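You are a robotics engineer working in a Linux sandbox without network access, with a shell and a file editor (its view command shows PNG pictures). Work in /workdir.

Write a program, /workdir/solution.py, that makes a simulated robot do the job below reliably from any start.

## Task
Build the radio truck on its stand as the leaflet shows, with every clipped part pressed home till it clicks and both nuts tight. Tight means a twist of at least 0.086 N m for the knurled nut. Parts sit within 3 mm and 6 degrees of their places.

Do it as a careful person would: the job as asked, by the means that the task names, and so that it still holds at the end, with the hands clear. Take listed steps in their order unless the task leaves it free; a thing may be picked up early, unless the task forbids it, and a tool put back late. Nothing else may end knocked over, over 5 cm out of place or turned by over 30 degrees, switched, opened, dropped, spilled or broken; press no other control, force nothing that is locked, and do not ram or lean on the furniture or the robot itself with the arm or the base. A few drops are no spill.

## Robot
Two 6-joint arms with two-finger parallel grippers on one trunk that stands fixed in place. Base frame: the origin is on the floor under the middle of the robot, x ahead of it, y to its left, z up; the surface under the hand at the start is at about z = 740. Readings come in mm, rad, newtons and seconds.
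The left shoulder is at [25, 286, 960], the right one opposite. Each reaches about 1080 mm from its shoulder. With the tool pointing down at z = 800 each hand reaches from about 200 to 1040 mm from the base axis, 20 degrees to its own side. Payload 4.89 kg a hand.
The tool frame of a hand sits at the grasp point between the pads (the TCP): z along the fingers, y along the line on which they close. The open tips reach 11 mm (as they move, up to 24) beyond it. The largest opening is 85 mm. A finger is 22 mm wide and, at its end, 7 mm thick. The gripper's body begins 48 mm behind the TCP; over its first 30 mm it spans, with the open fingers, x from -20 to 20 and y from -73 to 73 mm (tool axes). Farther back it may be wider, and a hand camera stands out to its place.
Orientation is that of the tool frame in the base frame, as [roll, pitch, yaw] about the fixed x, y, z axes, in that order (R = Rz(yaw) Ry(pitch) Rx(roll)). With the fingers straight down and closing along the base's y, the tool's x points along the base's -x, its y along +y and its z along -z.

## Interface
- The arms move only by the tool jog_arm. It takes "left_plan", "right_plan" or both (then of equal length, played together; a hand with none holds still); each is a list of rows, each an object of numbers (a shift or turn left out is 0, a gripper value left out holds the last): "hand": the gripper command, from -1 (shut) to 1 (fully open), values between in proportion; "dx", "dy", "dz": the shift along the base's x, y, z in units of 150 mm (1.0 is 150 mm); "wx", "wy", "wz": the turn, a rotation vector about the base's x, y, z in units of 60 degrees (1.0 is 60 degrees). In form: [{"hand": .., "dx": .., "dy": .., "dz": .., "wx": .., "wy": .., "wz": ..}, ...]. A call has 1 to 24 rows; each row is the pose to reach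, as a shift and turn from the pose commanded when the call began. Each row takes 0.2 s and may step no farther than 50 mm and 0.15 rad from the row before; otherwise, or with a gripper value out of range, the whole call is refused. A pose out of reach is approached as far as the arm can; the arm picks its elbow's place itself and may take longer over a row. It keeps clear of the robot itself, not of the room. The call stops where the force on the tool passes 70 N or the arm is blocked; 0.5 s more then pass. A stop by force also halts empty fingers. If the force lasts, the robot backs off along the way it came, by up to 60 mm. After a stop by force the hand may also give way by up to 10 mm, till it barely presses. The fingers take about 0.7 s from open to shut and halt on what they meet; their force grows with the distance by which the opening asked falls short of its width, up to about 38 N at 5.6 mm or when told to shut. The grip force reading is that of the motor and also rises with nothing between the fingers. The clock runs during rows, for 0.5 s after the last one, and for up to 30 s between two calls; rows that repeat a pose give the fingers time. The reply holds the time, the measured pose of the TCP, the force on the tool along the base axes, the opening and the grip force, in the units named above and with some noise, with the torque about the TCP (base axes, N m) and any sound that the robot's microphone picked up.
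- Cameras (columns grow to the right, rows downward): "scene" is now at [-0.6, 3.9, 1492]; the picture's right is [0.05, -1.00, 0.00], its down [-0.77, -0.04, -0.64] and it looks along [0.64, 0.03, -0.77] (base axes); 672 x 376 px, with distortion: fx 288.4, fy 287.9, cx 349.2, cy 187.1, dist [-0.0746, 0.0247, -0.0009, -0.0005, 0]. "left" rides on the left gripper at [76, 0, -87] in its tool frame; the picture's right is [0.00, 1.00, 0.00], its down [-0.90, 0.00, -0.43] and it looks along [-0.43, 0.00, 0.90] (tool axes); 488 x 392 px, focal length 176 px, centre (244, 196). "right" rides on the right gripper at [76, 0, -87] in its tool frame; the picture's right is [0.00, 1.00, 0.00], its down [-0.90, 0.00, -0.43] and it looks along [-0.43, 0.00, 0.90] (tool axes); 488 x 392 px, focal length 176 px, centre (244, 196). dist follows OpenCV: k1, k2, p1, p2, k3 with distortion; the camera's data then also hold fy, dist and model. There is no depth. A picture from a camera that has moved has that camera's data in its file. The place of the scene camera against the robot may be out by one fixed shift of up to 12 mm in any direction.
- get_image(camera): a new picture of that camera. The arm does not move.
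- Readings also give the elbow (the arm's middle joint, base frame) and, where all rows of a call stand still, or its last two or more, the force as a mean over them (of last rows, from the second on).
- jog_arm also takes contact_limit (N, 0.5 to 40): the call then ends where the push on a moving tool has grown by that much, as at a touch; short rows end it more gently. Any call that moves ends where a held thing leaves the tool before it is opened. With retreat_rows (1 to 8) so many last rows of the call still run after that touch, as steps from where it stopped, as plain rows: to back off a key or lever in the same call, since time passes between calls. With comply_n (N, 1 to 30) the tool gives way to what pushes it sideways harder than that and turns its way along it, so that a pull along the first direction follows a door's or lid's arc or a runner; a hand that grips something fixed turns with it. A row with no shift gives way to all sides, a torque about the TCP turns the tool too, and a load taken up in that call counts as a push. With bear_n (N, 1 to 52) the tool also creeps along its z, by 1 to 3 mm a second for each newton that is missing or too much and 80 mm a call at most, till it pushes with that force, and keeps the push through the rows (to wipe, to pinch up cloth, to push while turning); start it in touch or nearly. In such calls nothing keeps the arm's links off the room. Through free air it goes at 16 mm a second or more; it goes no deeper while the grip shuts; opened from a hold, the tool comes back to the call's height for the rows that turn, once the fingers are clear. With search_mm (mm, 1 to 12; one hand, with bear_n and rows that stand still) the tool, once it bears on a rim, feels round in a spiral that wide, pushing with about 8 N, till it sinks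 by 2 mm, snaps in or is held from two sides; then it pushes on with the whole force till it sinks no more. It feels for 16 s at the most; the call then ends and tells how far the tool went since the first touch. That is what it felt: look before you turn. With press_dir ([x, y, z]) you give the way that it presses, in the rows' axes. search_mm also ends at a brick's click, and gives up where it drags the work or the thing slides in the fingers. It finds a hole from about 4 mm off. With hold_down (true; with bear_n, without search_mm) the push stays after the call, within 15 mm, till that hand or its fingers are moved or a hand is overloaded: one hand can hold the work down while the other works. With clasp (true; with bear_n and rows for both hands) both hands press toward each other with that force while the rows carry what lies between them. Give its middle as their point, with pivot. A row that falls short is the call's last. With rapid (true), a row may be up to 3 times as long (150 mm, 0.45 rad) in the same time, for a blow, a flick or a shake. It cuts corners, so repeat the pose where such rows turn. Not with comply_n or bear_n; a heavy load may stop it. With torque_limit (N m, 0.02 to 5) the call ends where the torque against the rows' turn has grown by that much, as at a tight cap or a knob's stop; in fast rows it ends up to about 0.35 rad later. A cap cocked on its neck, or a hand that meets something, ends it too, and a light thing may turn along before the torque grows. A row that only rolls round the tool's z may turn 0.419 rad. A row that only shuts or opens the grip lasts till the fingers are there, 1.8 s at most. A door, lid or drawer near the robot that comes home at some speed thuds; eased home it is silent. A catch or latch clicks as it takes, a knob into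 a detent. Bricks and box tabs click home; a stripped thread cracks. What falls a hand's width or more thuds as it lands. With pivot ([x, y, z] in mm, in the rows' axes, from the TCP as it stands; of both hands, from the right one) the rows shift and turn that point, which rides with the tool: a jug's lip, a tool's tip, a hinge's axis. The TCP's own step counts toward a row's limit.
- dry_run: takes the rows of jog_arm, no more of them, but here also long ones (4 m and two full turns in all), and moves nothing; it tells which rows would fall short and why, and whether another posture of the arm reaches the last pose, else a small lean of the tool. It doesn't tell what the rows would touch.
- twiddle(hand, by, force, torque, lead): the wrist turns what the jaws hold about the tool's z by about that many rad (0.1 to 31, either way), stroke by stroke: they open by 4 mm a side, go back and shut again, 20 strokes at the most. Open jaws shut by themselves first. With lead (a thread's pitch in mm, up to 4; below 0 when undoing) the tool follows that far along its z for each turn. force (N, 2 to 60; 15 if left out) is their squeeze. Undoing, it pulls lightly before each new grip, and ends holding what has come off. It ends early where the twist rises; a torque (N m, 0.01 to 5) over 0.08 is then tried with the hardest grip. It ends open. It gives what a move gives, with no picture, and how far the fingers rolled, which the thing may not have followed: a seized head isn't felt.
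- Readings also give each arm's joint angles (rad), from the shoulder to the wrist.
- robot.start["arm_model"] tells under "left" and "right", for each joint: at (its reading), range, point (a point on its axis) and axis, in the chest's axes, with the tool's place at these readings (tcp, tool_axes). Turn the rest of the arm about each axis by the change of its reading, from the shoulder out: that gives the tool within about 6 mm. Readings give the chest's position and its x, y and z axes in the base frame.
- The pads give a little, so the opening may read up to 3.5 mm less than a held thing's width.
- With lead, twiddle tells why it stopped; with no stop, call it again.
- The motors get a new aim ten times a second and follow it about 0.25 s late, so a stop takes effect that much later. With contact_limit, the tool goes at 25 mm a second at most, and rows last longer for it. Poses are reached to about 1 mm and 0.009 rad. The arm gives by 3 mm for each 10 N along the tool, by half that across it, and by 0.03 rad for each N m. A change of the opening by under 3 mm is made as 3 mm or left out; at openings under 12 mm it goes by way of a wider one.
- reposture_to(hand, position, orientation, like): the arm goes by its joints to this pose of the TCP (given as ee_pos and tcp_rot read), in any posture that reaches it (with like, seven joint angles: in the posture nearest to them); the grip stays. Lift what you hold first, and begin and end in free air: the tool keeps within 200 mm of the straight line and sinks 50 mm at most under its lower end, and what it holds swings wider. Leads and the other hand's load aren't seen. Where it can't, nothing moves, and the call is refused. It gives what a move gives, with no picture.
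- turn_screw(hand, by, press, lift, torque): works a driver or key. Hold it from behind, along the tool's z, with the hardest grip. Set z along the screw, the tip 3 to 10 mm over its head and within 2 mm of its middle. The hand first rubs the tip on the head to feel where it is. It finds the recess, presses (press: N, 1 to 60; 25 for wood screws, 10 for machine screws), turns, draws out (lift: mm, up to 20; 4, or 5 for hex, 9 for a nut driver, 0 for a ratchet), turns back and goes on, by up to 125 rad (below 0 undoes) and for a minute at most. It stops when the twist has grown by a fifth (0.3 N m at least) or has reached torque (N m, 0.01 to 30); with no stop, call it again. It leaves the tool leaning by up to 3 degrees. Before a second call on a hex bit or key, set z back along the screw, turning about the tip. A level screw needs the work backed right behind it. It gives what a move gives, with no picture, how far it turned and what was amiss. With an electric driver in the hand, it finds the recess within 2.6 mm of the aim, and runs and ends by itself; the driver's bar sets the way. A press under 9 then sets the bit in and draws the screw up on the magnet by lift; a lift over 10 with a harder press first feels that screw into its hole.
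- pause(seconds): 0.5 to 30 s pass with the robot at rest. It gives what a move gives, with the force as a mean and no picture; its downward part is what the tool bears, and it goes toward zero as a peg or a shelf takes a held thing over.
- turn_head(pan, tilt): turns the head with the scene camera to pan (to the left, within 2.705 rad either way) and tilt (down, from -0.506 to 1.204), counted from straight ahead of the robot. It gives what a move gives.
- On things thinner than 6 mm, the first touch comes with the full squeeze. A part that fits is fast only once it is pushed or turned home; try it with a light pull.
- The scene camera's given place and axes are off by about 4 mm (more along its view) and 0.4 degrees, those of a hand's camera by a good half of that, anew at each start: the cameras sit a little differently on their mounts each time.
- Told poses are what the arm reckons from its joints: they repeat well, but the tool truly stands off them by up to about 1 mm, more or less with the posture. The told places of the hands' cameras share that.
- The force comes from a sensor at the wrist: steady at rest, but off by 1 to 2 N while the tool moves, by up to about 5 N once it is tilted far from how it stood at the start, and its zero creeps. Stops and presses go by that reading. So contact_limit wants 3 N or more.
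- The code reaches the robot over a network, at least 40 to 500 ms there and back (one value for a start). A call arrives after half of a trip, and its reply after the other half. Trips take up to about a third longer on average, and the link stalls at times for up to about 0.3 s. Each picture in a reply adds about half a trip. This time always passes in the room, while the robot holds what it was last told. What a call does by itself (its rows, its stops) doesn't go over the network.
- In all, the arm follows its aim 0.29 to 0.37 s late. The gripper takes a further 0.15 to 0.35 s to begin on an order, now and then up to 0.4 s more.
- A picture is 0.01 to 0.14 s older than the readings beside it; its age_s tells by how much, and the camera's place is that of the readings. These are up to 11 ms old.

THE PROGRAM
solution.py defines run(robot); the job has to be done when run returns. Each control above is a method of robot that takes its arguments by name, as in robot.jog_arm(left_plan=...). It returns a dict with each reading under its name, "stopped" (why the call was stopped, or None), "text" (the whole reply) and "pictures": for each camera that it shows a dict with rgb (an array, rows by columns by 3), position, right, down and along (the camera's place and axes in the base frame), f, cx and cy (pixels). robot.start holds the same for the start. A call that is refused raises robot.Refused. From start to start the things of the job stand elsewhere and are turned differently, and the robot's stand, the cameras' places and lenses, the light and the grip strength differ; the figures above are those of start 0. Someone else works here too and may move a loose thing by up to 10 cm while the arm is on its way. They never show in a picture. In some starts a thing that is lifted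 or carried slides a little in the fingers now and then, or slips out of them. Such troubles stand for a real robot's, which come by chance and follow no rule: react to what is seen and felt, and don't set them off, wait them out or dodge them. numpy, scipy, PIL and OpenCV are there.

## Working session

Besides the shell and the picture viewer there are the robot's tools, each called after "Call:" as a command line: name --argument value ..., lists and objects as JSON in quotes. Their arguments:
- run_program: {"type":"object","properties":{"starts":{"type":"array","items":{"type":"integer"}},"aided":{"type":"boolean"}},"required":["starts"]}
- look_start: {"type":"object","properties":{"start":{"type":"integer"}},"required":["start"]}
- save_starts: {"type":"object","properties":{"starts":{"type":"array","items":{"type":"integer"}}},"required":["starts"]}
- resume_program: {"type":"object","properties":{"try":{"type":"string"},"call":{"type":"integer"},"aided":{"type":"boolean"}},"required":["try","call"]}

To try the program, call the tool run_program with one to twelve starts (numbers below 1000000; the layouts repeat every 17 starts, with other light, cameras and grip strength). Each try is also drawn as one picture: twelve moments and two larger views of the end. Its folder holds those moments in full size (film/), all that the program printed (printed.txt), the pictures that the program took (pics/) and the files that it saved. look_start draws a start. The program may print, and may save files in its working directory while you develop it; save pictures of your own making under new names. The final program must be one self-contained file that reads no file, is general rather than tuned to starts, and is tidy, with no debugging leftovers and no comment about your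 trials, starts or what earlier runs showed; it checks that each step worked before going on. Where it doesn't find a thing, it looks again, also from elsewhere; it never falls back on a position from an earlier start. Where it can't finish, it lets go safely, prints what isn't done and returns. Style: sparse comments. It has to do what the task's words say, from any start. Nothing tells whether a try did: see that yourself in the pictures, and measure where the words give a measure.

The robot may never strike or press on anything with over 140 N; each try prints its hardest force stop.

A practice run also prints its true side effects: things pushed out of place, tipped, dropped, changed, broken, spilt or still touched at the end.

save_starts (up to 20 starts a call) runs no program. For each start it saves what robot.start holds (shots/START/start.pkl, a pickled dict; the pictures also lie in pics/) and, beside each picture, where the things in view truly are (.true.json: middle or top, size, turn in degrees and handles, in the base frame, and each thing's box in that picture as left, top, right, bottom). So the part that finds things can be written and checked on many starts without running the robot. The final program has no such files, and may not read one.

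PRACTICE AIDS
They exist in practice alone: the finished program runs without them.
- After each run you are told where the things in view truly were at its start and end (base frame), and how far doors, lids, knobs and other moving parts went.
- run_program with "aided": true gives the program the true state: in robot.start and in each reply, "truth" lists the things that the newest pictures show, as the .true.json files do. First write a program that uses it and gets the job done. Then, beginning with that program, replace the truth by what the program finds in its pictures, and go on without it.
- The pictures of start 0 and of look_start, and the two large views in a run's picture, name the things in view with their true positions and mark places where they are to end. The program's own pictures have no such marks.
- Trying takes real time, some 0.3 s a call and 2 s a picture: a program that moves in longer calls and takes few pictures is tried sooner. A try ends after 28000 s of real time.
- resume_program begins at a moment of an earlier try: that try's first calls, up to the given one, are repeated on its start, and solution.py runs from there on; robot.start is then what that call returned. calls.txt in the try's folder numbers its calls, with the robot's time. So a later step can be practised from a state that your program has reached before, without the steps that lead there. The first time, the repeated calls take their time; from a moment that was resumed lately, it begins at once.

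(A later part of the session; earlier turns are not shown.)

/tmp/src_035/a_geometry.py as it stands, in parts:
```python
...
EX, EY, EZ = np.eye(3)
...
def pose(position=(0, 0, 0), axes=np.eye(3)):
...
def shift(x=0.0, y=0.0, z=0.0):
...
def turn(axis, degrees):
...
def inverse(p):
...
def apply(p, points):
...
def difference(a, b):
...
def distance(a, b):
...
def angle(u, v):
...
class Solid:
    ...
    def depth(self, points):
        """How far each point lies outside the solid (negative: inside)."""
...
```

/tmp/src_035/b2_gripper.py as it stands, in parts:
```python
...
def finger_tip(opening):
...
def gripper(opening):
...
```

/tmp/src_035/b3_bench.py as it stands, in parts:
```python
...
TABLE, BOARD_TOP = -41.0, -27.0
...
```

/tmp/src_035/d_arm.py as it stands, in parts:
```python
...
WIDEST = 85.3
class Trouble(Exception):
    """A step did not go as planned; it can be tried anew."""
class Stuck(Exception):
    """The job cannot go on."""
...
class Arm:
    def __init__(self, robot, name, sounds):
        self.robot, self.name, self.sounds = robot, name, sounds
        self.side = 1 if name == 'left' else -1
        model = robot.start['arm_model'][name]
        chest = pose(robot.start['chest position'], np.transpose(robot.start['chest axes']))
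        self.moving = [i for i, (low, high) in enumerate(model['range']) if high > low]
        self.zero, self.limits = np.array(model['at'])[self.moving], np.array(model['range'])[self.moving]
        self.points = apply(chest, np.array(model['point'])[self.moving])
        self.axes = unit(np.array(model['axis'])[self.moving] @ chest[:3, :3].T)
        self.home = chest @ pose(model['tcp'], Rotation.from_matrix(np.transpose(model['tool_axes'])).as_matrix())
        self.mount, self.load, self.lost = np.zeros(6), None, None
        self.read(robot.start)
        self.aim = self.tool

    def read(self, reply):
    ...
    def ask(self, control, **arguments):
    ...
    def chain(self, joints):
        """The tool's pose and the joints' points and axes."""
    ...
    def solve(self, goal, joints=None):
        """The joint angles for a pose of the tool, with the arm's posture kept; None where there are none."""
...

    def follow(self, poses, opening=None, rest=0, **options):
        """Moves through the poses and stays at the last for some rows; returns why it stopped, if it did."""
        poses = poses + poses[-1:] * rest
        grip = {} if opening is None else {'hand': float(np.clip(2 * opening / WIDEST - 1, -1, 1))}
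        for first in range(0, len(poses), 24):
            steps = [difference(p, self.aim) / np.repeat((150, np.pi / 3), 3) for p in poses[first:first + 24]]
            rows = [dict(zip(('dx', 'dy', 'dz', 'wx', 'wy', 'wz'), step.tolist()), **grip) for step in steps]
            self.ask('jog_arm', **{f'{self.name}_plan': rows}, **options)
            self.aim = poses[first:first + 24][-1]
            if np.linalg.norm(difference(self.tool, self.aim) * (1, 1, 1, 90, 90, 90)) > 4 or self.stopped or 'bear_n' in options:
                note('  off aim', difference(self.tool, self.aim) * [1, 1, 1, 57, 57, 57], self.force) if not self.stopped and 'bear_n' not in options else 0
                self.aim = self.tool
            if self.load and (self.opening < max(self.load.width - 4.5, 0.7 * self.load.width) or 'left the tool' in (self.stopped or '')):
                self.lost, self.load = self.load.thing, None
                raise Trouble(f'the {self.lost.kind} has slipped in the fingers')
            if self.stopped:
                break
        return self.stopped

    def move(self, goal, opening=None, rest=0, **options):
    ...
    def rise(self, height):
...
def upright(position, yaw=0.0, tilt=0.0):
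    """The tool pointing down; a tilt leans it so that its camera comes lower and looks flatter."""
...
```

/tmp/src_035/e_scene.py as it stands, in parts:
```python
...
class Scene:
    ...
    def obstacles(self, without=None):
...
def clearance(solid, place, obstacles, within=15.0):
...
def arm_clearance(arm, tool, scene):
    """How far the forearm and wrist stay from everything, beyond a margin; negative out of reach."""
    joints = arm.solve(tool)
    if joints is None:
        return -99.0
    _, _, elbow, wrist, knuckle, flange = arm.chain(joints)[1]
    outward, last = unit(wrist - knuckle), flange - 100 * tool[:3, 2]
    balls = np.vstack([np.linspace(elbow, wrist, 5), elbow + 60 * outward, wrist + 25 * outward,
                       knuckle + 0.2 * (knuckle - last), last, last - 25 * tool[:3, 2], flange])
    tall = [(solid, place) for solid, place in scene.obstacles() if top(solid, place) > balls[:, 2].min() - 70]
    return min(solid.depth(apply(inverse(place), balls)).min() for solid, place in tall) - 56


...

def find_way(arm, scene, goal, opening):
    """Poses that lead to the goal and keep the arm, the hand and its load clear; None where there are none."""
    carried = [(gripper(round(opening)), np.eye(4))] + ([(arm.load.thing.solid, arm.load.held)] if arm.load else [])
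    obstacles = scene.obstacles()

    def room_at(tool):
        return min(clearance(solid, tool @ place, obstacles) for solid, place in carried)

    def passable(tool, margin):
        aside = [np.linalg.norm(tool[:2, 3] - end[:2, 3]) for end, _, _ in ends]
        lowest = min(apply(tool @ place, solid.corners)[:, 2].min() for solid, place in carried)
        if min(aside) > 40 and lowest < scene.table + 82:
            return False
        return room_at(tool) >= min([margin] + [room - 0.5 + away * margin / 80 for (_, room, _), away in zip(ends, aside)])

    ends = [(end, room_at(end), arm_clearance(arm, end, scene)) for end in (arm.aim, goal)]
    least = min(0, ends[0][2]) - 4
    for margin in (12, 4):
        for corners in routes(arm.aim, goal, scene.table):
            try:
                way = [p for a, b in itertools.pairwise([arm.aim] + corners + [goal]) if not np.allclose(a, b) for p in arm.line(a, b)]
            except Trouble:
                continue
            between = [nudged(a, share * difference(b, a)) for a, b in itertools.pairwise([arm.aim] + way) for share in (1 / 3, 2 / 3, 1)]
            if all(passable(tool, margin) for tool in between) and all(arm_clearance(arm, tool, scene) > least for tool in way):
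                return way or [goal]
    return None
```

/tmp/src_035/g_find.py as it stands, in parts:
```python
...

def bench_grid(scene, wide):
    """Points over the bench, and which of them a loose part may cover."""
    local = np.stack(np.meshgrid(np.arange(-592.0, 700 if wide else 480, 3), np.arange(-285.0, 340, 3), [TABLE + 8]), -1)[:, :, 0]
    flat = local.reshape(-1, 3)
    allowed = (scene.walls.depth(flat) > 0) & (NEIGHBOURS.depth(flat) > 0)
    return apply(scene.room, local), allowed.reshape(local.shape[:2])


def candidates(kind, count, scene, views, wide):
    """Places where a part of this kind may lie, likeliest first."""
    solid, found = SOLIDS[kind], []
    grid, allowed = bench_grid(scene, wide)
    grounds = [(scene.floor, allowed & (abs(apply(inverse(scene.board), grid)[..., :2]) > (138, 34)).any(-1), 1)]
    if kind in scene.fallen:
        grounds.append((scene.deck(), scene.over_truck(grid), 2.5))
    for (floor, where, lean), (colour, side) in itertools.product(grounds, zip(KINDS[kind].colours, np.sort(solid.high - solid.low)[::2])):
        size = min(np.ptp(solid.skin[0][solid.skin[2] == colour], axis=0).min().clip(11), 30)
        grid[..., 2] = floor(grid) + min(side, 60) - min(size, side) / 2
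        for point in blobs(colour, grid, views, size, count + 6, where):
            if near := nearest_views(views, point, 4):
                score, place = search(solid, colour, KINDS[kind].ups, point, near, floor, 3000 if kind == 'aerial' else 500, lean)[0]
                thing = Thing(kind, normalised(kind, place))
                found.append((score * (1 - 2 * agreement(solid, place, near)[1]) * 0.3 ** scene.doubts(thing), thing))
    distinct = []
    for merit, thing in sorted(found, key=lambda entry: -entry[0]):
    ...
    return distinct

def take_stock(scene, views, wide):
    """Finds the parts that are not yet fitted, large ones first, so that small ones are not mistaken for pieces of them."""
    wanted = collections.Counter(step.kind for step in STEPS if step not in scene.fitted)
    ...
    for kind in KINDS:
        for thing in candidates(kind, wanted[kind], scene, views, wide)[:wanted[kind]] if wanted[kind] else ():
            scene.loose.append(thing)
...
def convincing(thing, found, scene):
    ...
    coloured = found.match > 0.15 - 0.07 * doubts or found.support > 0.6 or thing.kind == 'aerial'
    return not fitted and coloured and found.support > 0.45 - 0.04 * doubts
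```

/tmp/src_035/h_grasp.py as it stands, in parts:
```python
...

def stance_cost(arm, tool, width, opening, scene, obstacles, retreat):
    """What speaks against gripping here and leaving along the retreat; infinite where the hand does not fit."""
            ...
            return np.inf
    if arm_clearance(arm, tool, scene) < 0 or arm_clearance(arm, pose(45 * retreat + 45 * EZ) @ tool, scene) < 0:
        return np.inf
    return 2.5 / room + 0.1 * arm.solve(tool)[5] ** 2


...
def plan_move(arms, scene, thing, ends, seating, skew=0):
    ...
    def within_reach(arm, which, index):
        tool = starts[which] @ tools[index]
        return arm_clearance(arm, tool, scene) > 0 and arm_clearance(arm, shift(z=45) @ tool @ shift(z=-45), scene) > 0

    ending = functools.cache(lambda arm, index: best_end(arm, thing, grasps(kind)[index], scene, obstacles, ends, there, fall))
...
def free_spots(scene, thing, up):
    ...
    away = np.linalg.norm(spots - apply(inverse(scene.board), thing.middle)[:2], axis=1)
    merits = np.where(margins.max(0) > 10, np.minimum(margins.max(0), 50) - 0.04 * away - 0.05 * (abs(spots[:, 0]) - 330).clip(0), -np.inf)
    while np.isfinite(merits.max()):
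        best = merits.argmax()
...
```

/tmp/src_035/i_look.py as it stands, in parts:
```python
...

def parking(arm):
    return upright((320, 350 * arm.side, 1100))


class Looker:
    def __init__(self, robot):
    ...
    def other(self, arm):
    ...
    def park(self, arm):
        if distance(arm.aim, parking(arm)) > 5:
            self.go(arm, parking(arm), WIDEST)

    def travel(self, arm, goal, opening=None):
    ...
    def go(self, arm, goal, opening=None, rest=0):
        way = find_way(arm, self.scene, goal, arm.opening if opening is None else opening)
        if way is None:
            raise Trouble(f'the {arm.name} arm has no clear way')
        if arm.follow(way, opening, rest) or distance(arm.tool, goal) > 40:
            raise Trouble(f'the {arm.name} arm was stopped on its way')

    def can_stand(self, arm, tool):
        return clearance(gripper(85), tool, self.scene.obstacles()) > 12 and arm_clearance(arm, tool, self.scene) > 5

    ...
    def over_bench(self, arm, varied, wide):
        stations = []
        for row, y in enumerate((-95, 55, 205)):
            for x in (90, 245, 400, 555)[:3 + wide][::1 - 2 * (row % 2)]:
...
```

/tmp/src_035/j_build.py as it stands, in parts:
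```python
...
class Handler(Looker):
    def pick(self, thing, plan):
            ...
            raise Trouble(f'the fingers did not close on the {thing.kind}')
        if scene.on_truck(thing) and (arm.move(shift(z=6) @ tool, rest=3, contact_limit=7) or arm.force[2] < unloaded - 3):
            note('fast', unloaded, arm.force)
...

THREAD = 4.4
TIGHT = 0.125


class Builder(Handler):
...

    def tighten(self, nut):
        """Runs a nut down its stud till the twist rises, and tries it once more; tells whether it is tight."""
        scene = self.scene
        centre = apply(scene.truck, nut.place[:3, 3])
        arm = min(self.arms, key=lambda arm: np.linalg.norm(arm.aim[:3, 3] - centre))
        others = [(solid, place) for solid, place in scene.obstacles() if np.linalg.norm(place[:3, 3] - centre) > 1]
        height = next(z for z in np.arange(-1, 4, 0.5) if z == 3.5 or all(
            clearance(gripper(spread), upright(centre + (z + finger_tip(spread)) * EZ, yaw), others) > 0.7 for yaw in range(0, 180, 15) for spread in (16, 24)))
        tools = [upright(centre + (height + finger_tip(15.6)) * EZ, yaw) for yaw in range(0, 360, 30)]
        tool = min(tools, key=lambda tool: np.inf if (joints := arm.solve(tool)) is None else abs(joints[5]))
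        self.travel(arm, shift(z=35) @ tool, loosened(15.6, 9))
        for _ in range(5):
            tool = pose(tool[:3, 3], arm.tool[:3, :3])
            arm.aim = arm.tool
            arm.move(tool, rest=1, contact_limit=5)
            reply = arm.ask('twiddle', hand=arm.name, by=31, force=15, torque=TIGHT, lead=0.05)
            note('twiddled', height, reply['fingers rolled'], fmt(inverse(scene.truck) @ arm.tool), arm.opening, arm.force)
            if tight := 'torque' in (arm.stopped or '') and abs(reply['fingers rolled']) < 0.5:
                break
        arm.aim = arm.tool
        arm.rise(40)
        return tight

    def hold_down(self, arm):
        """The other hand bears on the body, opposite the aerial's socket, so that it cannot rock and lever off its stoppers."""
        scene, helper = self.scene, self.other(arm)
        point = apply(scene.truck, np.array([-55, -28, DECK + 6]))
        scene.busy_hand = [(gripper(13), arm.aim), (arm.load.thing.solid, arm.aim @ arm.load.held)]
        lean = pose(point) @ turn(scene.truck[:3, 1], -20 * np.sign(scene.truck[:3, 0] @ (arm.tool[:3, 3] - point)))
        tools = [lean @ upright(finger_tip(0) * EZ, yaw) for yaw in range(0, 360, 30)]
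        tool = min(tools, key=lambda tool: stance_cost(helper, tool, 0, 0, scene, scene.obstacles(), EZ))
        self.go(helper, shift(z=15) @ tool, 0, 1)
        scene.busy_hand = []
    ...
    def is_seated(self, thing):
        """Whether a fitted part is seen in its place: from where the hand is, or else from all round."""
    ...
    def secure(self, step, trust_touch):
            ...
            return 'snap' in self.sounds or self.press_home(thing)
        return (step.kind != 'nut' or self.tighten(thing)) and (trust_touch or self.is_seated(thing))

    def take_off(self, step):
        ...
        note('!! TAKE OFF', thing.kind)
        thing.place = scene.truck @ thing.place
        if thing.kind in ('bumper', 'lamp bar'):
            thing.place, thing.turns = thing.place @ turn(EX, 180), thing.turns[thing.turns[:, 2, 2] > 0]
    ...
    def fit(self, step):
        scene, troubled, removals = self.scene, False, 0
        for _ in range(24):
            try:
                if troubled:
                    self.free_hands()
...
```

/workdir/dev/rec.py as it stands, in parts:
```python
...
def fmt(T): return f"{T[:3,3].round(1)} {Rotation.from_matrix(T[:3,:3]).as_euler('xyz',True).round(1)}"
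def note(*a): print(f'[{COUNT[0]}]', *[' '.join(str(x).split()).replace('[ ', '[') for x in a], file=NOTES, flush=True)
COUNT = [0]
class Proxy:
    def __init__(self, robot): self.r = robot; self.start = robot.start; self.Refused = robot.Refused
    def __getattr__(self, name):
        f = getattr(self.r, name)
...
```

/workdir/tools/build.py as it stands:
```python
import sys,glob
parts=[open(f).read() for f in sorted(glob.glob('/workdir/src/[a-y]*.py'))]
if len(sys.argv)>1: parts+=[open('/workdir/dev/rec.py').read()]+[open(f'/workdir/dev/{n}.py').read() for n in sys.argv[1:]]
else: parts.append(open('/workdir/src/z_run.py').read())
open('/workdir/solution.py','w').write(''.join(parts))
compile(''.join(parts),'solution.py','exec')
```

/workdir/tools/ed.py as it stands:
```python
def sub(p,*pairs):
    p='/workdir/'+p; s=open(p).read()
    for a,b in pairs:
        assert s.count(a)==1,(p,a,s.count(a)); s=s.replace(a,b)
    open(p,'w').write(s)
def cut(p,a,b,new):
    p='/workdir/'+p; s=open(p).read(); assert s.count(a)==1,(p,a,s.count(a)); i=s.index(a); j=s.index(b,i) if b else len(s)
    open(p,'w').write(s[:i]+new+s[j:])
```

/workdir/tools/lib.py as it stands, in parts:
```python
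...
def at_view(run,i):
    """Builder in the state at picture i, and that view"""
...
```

View /workdir/v/t.png

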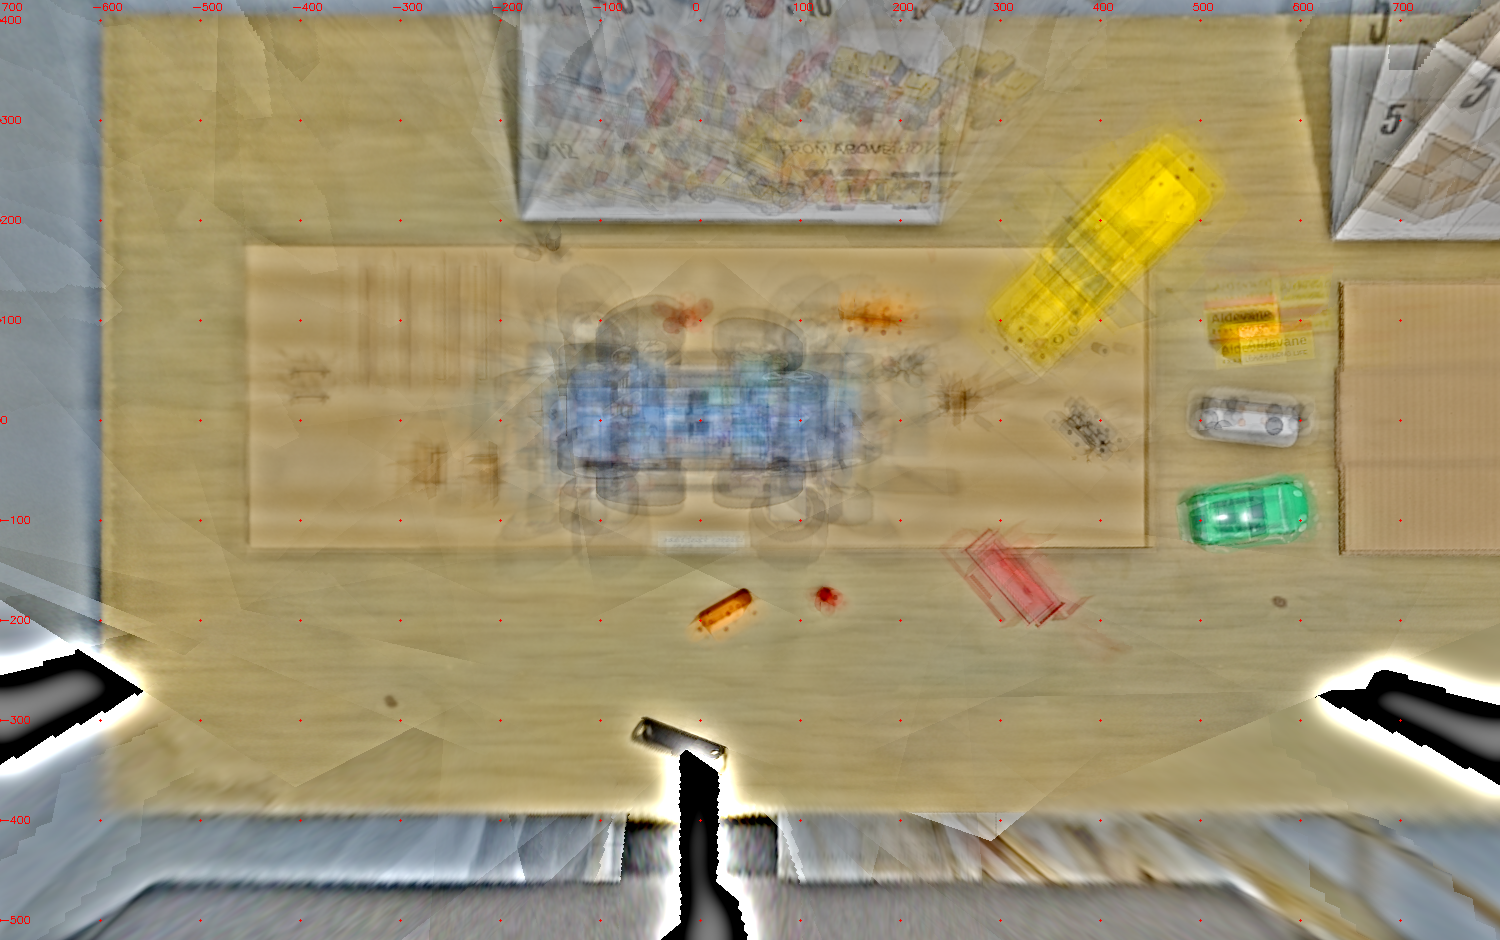

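```bash
cd /workdir; cp -r src /tmp/src_037; cat > /tmp/e.py <<'E'
from ed import *
sub('src/d_arm.py',
("""        self.mount, self.load, self.lost = np.zeros(6), None, None
""","""        self.mount, self.load, self.lost, self.balked = np.zeros(6), None, None, []
        self.parking = upright((280, 390 * self.side, 1270))
"""),
("""    def follow(self, poses,""","""    def rows(self, poses, **grip):
        steps = [difference(p, self.aim) / np.repeat((150, np.pi / 3), 3) for p in poses]
        return {f'{self.name}_plan': [dict(zip(('dx', 'dy', 'dz', 'wx', 'wy', 'wz'), step.tolist()), **grip) for step in steps]}

    def can_follow(self, poses):
        try:
            return len(poses) < 4 or 'fall short' not in self.robot.dry_run(**self.rows(poses[::-1 - (len(poses) - 1) // 24][::-1]))['text']
        except self.robot.Refused:
            return False

    def shuns(self, tool):
        \"\"\"Whether the arm has lately failed to get to such a pose.\"\"\"
        return any(distance(tool, other) < 70 and angle(tool[:3, 2], other[:3, 2]) < 20 for other in self.balked)

    def follow(self, poses,"""),
("""            steps = [difference(p, self.aim) / np.repeat((150, np.pi / 3), 3) for p in poses[first:first + 24]]
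            rows = [dict(zip(('dx', 'dy', 'dz', 'wx', 'wy', 'wz'), step.tolist()), **grip) for step in steps]
            self.ask('jog_arm', **{f'{self.name}_plan': rows}, **options)
""","""            self.ask('jog_arm', **self.rows(poses[first:first + 24], **grip), **options)
"""))
sub('src/e_scene.py',
("""    \"\"\"How far the forearm and wrist stay from everything, beyond a margin; negative out of reach.\"\"\"""",
 """    \"\"\"How far the forearm and wrist stay from everything and from the parked hand, beyond a margin; negative out of reach.\"\"\""""),
("""    return min(solid.depth(apply(inverse(place), balls)).min() for solid, place in tall) - 56
""","""    parked = arm.parking[:3, 3] * (1, -1, 1) + np.outer((20, 100, 180), EZ)
    return min([np.linalg.norm(balls[:, None] - parked, axis=2).min() - 110] + [solid.depth(apply(inverse(place), balls)).min() for solid, place in tall]) - 56
"""),
("""def find_way(arm, scene, goal, opening):
    \"\"\"Poses that lead to the goal and keep the arm, the hand and its load clear; None where there are none.\"\"\"""",
 """def ways(arm, scene, goal, opening):
    \"\"\"Lists of poses that lead to the goal and keep the arm, the hand and its load clear.\"\"\""""),
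("""                return way or [goal]
    return None
""","""                yield way or [goal]
"""))
sub('src/h_grasp.py',
("""    if arm_clearance(arm, tool, scene) < 0 or arm_clearance(arm, pose(45 * retreat + 45 * EZ) @ tool, scene) < 0:
        return np.inf
    return 2.5 / room + 0.1 * arm.solve(tool)[5] ** 2
""","""    return 2.5 / room + 0.1 * arm.solve(tool)[5] ** 2 if reaches(arm, tool, scene, retreat) else np.inf
"""),
("""def stance_cost(""","""def reaches(arm, tool, scene, retreat):
    return not arm.shuns(tool) and all(arm_clearance(arm, pose(away) @ tool, scene) > 0 for away in (0 * EZ, 45 * retreat, 45 * retreat + 45 * EZ))


def stance_cost("""),
("""        return arm_clearance(arm, tool, scene) > 0 and arm_clearance(arm, shift(z=45) @ tool @ shift(z=-45), scene) > 0
""","""        return reaches(arm, tool, scene, -tool[:3, 2])
"""),
("""    merits = np.where(margins.max(0) > 10, np.minimum(margins.max(0), 50) - 0.04 * away - 0.05 * (abs(spots[:, 0]) - 330).clip(0), -np.inf)
""","""    outlying = 0.05 * (abs(spots[:, 0]) - 330).clip(0) + 0.1 * (540 - scene.board[0, 3] - spots[:, 1]).clip(0)
    merits = np.where(margins.max(0) > 10, np.minimum(margins.max(0), 50) - 0.04 * away - outlying, -np.inf)
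"""))
sub('src/i_look.py',
("""def parking(arm):
    return upright((320, 350 * arm.side, 1100))


""",""),
("""        if distance(arm.aim, parking(arm)) > 5:
            self.go(arm, parking(arm), WIDEST)
""","""        if distance(arm.aim, arm.parking) > 5:
            self.go(arm, arm.parking, WIDEST)
"""),
("""        way = find_way(arm, self.scene, goal, arm.opening if opening is None else opening)
        if way is None:
            raise Trouble(f'the {arm.name} arm has no clear way')
        if arm.follow(way, opening, rest) or distance(arm.tool, goal) > 40:
            raise Trouble(f'the {arm.name} arm was stopped on its way')
""","""        clear = itertools.islice(ways(arm, self.scene, goal, arm.opening if opening is None else opening), 12)
        way = next(filter(arm.can_follow, clear), None)
        if way is None or arm.follow(way, opening, rest) or distance(arm.tool, goal) > 40:
            arm.balked.append(goal)
            raise Trouble(f'the {arm.name} arm has no clear way' if way is None else f'the {arm.name} arm was stopped on its way')
"""),
("""        return clearance(gripper(85), tool, self.scene.obstacles()) > 12 and""","""        return not arm.shuns(tool) and clearance(gripper(85), tool, self.scene.obstacles()) > 12 and"""),
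("""        for row, y in enumerate((-95, 55, 205)):""","""        for row, y in enumerate((-245, -95, 55, 205)[1 - wide:]):"""),
("""        take_stock(scene, views, wide)
""","""        take_stock(scene, views, 0 if first else 1 + wide)
"""))
sub('src/g_find.py',
("""def bench_grid(scene, wide):
    \"\"\"Points over the bench, and which of them a loose part may cover.\"\"\"
    local = np.stack(np.meshgrid(np.arange(-592.0, 700 if wide else 480, 3), np.arange(-285.0, 340, 3), [TABLE + 8]), -1)[:, :, 0]
""","""def bench_grid(scene, extent):
    \"\"\"Points over the bench, and which of them a loose part may cover. The extent goes from 0 to 2.\"\"\"
    local = np.stack(np.meshgrid(np.arange(-592.0, (480, 480, 700)[extent], 3), np.arange((-285.0, -345, -385)[extent], 340, 3), [TABLE + 8.0]), -1)[:, :, 0]
"""),
("def candidates(kind, count, scene, views, wide):","def candidates(kind, count, scene, views, extent):"),
("bench_grid(scene, wide)\n    grounds","bench_grid(scene, extent)\n    grounds"),
("def take_stock(scene, views, wide):","def take_stock(scene, views, extent):"),
("scene, views, wide)[:wanted","scene, views, extent)[:wanted"),
("found.support > 0.45 - 0.04 * doubts","found.support > 0.45 - 0.04 * doubts - 0.25 * max(0, found.match - 0.4)"))
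s=open('src/j_build.py').read()
a=s.index('    def tighten(self'); b=s.index('    def hold_down(')
s=s[:a]+'''    def tighten(self, nut):
        """Runs a nut down its stud till the twist rises as soon as it is turned; tells whether it is tight.

        The open fingers would brush the nut's neighbours, so they go back above them, stroke by stroke.
        """
        scene = self.scene
        centre = apply(scene.truck, nut.place[:3, 3])
        others = [(solid, place) for solid, place in scene.obstacles() if np.linalg.norm(place[:3, 3] - centre) > 1]
        arm = min(self.arms, key=lambda arm: np.linalg.norm(arm.aim[:3, 3] - centre))
        tools = [upright(centre + (finger_tip(15.6) - 1) * EZ, yaw) for yaw in range(0, 360, 10)]
        tools = [tool for tool in tools if (joints := arm.solve(tool)) is not None and abs(joints[5] + STROKE / 2) < 1.5]
        if not tools:
            raise Trouble('the nut is out of reach')
        tool = max(tools, key=lambda tool: min(clearance(gripper(25), tool @ turn(EZ, yaw), others) for yaw in (0, np.degrees(STROKE))))
        self.travel(arm, shift(z=35) @ tool, 24)
        tight, rolled = False, 0.0
        while not tight and rolled < 2 * NUT_TURN:
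            arm.move(shift(z=7) @ tool, 24)
            arm.move(tool, rest=1, contact_limit=5)
            stroke = abs(arm.ask('twiddle', hand=arm.name, by=STROKE, force=15, torque=TIGHT, lead=0.05)['fingers rolled'])
            note('twiddled', stroke, fmt(inverse(scene.truck) @ arm.tool), arm.opening, arm.force) if stroke < 2.5 or abs(arm.opening - 24.7) > 1.5 else 0
            tight, rolled = 'torque' in (arm.stopped or '') and stroke < 0.3, rolled + (stroke if arm.opening > 8 else NUT_TURN)
            rolled += 0.3 * (stroke < 0.3)
            arm.aim = arm.tool
            arm.move(shift(z=7) @ arm.aim)
        note('rolled', round(rolled, 1))
        arm.rise(35)
        if tight and rolled < 0.7 * NUT_TURN and not self.is_seated(nut):
            raise Stuck('a nut jams on its stud')
        return tight

'''+s[b:]
open('src/j_build.py','w').write(s)
sub('src/j_build.py',
("""THREAD = 4.4
TIGHT = 0.125
""","""# A nut runs down so many mm in so many rad; it is turned in strokes (rad) up to a twist (N m) well above what counts as tight.
THREAD, NUT_TURN, STROKE, TIGHT = 4.4, 38, 2.6, 0.125
"""),
("""        return (step.kind != 'nut' or self.tighten(thing)) and (trust_touch or self.is_seated(thing))
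""","""        return self.tighten(thing) if step.kind == 'nut' else trust_touch or self.is_seated(thing)
"""),
("rest=3, contact_limit=7) or arm.force[2] < unloaded - 3)","rest=5, contact_limit=7) or arm.force[2] < unloaded - 2.4)"),
("""        for _ in range(24):
            try:
""","""        for attempt in range(24):
            for arm in self.arms if attempt % 6 == 0 else ():
                arm.balked = []
            try:
"""))
E
PYTHONPATH=tools python3 /tmp/e.py; grep -n "find_way\|parking" src/*.py tools/*.py /tmp/plan.py /tmp/svy.py | cut -c1-140; grep -n "take_stock" /tmp/*.py tools/*.py | head
```

```text
src/d_arm.py:33:        self.parking = upright((280, 390 * self.side, 1270))
src/e_scene.py:120:    parked = arm.parking[:3, 3] * (1, -1, 1) + np.outer((20, 100, 180), EZ)
src/i_look.py:18:        if distance(arm.aim, arm.parking) > 5:
src/i_look.py:19:            self.go(arm, arm.parking, WIDEST)
/tmp/e.py:84:("""        take_stock(scene, views, wide)
/tmp/e.py:85:""","""        take_stock(scene, views, 0 if first else 1 + wide)
/tmp/e.py:97:("def take_stock(scene, views, wide):","def take_stock(scene, views, extent):"),
/tmp/ft.py:9:    t=time.time(); take_stock(sc,vs,False); print('  stock',[(x.kind,x.middle.round()) for x in sc.loose],f'{time.time()-t:.0f}s')
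/tmp/sv.py:7:    find_leaflet(sc,views); take_stock(sc,views)
```

```bash
cd /workdir; cat > /tmp/e2.py <<'E'
from ed import *
s=open('src/j_build.py').read()
a=s.index('        tight, rolled = False, 0.0'); b=s.index("        note('rolled'")
s=s[:a]+'''        rolled = 0.0
        for _ in range(round(2 * NUT_TURN / STROKE)):
            arm.move(shift(z=7) @ tool, 24)
            arm.move(tool, rest=1, contact_limit=5)
            stroke = abs(arm.ask('twiddle', hand=arm.name, by=STROKE, force=15, torque=TIGHT, lead=0.05)['fingers rolled'])
            note('twiddled', stroke, fmt(inverse(scene.truck) @ arm.tool), arm.opening, arm.force) if stroke < 2.5 or abs(arm.opening - 24.7) > 1.5 else 0
            tight, rolled, arm.aim = 'torque' in (arm.stopped or '') and stroke < 0.3, rolled + stroke, arm.tool
            arm.move(shift(z=7) @ arm.aim)
            if tight or arm.opening < 8:
                break
'''+s[b:]
open('src/j_build.py','w').write(s)
sub('src/j_build.py',
("""        thing.place = scene.truck @ thing.place
        if thing.kind in""","""        thing.place, thing.examined = scene.truck @ thing.place, thing.kind == 'nut'
        if thing.kind in"""))
E
PYTHONPATH=tools python3 /tmp/e2.py; cat > /tmp/t.py <<'E'
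exec(open('/workdir/tools/lib.py').read())
for run in ('035_start110','035_start107','035_start113'):
  k,v=at_view(run,40); sc=k.scene
  for arm in k.arms:
    j=arm.solve(arm.parking); print(j,arm.chain(j)[1][2:].round(),arm_clearance(arm,arm.parking,sc))
E
OMP_NUM_THREADS=1 python3 /tmp/t.py; (time OMP_NUM_THREADS=1 python3 /tmp/plan.py) 2>&1 | cut -c1-420
```

```text
[-0.5 -0.6  1.6  1.   1.6 -0.5] [[-157.  290. 1301.]
 [ 131.  452. 1512.]
 [ 193.  341. 1512.]
 [ 280.  390. 1412.]] 70.87085
[-0.5 -0.6  1.6  1.   1.6 -0.5] [[-157. -290. 1301.]
 [ 131. -452. 1512.]
 [ 193. -341. 1512.]
 [ 280. -390. 1412.]] 505.58746
[-0.5 -0.6  1.6  1.   1.6 -0.5] [[-158.  290. 1301.]
 [ 131.  452. 1512.]
 [ 193.  341. 1512.]
 [ 280.  390. 1412.]] 173.01859
[-0.5 -0.6  1.6  1.   1.6 -0.5] [[-157. -289. 1301.]
 [ 131. -452. 1512.]
 [ 193. -341. 1512.]
 [ 280. -390. 1412.]] 505.2328
[-0.5 -0.6  1.6  1.   1.6 -0.5] [[-158.  290. 1301.]
 [ 131.  452. 1512.]
 [ 193.  341. 1512.]
 [ 280.  390. 1412.]] 71.03714
[-0.5 -0.6  1.6  1.   1.6 -0.5] [[-157. -290. 1301.]
 [ 131. -452. 1512.]
 [ 193. -341. 1512.]
 [ 280. -390. 1412.]] 505.1537
0: clr-keeper[0>0 c2] clr-nut[0>0 c3] clr-stopper[0>0 c2] trn-lamp bar[90>18 c10]
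1: clr-receiver[0>0 c1] clr-stopper[0>0 c2] clr-stopper[0>0 c3] clr-strap[0>0 c2] trn-keeper[17>0 c5] trn-servo[90>10 c9]
2: clr-strap[0>0 c2] keeper:c8,t27/22 trn-receiver[90>90 c4] trn-receiver[90>26 c5] trn-receiver[26>0 c3] trn-servo[90>10 c10] servo:c8,t18/15 trn-bumper[90>21 c7]
3: clr-nut[0>0 c2] clr-stopper[0>0 c4] trn-servo[90>10 c11] (bumper 15s) bumper:c15,t23/23
4: clr-receiver[0>0 c2] clr-strap[0>0 c3] clr-stopper[0>0 c2] clr-lamp bar[0>0 c2] trn-servo[90>90 c3] trn-servo[90>10 c9]
5: clr-nut[0>0 c2] clr-stopper[0>0 c2] trn-servo[90>90 c3] trn-servo[90>10 c9] aerial:c8,t23/22 spoiler:c8,t39/7
6: clr-servo[90>10 c9] clr-stopper[0>0 c4] clr-strap[0>0 c2] clr-lamp bar[0>0 c3] trn-keeper[180>137 c6] trn-keeper[137>72 c8] trn-keeper[72>7 c8] (bumper 38s) trn-bumper[0>0 c1]
7: clr-strap[0>0 c2] clr-bumper[0>0 c1] trn-receiver[90>20 c8] trn-receiver[20>0 c4] trn-servo[90>10 c9] trn-spoiler[55>0 c7]
8: clr-strap[0>0 c1] clr-bumper[0>0 c2] trn-keeper[56>7 c7] trn-servo[90>17 c15] battery:c9,t0/0
9: motor:c8,t0/0 clr-bumper[0>0 c1] clr-lamp bar[0>0 c6] trn-receiver[0>0 c2] trn-servo[90>10 c13]
10: trn-motor[90>27 c7] clr-strap[0>0 c2] trn-servo[90>10 c9] trn-bumper[1>0 c11] (bumper 10s) trn-bumper[1>0 c3]
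11: trn-motor[0>0 c4] clr-strap[0>0 c2] trn-servo[90>90 c5] trn-servo[90>10 c9] trn-bumper[0>0 c9] (bumper 11s) bumper:c9,t0/0
12: clr-nut[0>0 c3] clr-nut[0>0 c2] clr-stopper[0>0 c2] trn-receiver[0>0 c6] trn-servo[131>108 c9] trn-servo[108>90 c3] trn-servo[90>10 c9]
13: motor:c10,t7/7 clr-strap[0>0 c2] clr-stopper[0>0 c2] clr-stopper[0>0 c2] clr-lamp bar[0>0 c5] trn-receiver[0>0 c4] trn-servo[90>10 c9]
14: clr-bumper[0>0 c2] clr-strap[0>0 c6] trn-servo[68>10 c12] trn-battery[0>0 c4] trn-stopper[90>3 c18]
15: clr-strap[0>0 c2] clr-spoiler[0>0 c2] trn-servo[90>10 c9] trn-battery[3>0 c7] trn-bumper[17>0 c4] clr-lamp bar[0>0 c7] clr-stopper[0>0 c5]
16: (motor 9s) trn-motor[0>0 c4] clr-keeper[14>0 c2] clr-receiver[0>0 c2] trn-keeper[55>7 c8] trn-servo[90>10 c9]

real	5m41.656s
user	11m11.508s
sys	0m0.852s
```

```bash
cd /workdir; ls runs/035_start107/film | head -20; python3 -c "
from PIL import Image
im=Image.open('/workdir/runs/035_start107/film.png'); print(im.size)"
```

```text
00_0s.png
01_61s.png
02_88s.png
03_184s.png
04_263s.png
05_371s.png
06_463s.png
07_644s.png
08_972s.png
09_1287s.png
10_1427s.png
11_1628s.png
(1280, 1000)
```

View /workdir/runs/035_start107/film.png

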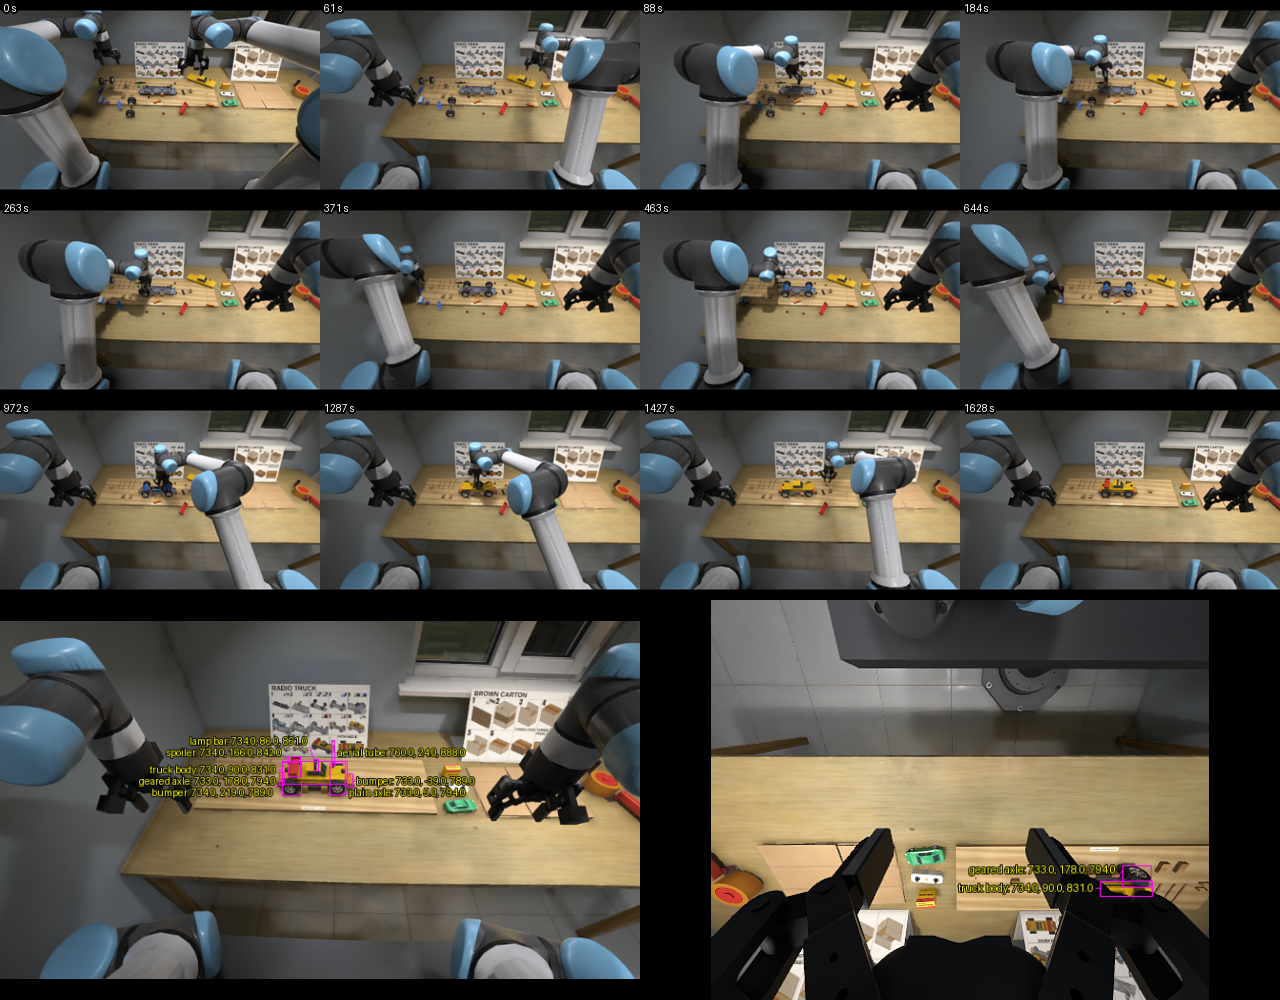

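```bash
cd /workdir; sed -i 's/upright((280, 390 \* self.side, 1270))/upright((340, 400 * self.side, 1270))/' src/d_arm.py; OMP_NUM_THREADS=1 python3 /tmp/t.py | head -8; python3 tools/build.py full; cat > tools/s.sh <<'E'
#!/bin/bash
# summary of a batch: s.sh RUNNO
for d in /workdir/runs/$1_*; do echo "== ${d##*/} $(tail -1 $d/calls.txt | cut -d' ' -f1-3) $(grep -h 'DONE' $d/notes.txt | cut -c1-120) rolled $(grep -h '] rolled' $d/notes.txt | cut -d' ' -f3 | xargs) surveys $(grep -c SURVEY $d/notes.txt)"; grep -E "!!|\] fast|off aim|heard.*(pop|crack|thud)" $d/notes.txt | cut -c1-${W:-130} | head -${N:-14}; done
E
chmod +x tools/s.sh
```

```text
[-0.4 -0.5  1.6  1.1  1.6 -0.4] [[-121.  330. 1334.]
 [ 196.  474. 1512.]
 [ 249.  359. 1512.]
 [ 340.  400. 1412.]] 47.28424
[-0.4 -0.5  1.6  1.1  1.6 -0.4] [[-121. -330. 1334.]
 [ 196. -474. 1512.]
 [ 249. -359. 1512.]
 [ 340. -400. 1412.]] 502.15857
```

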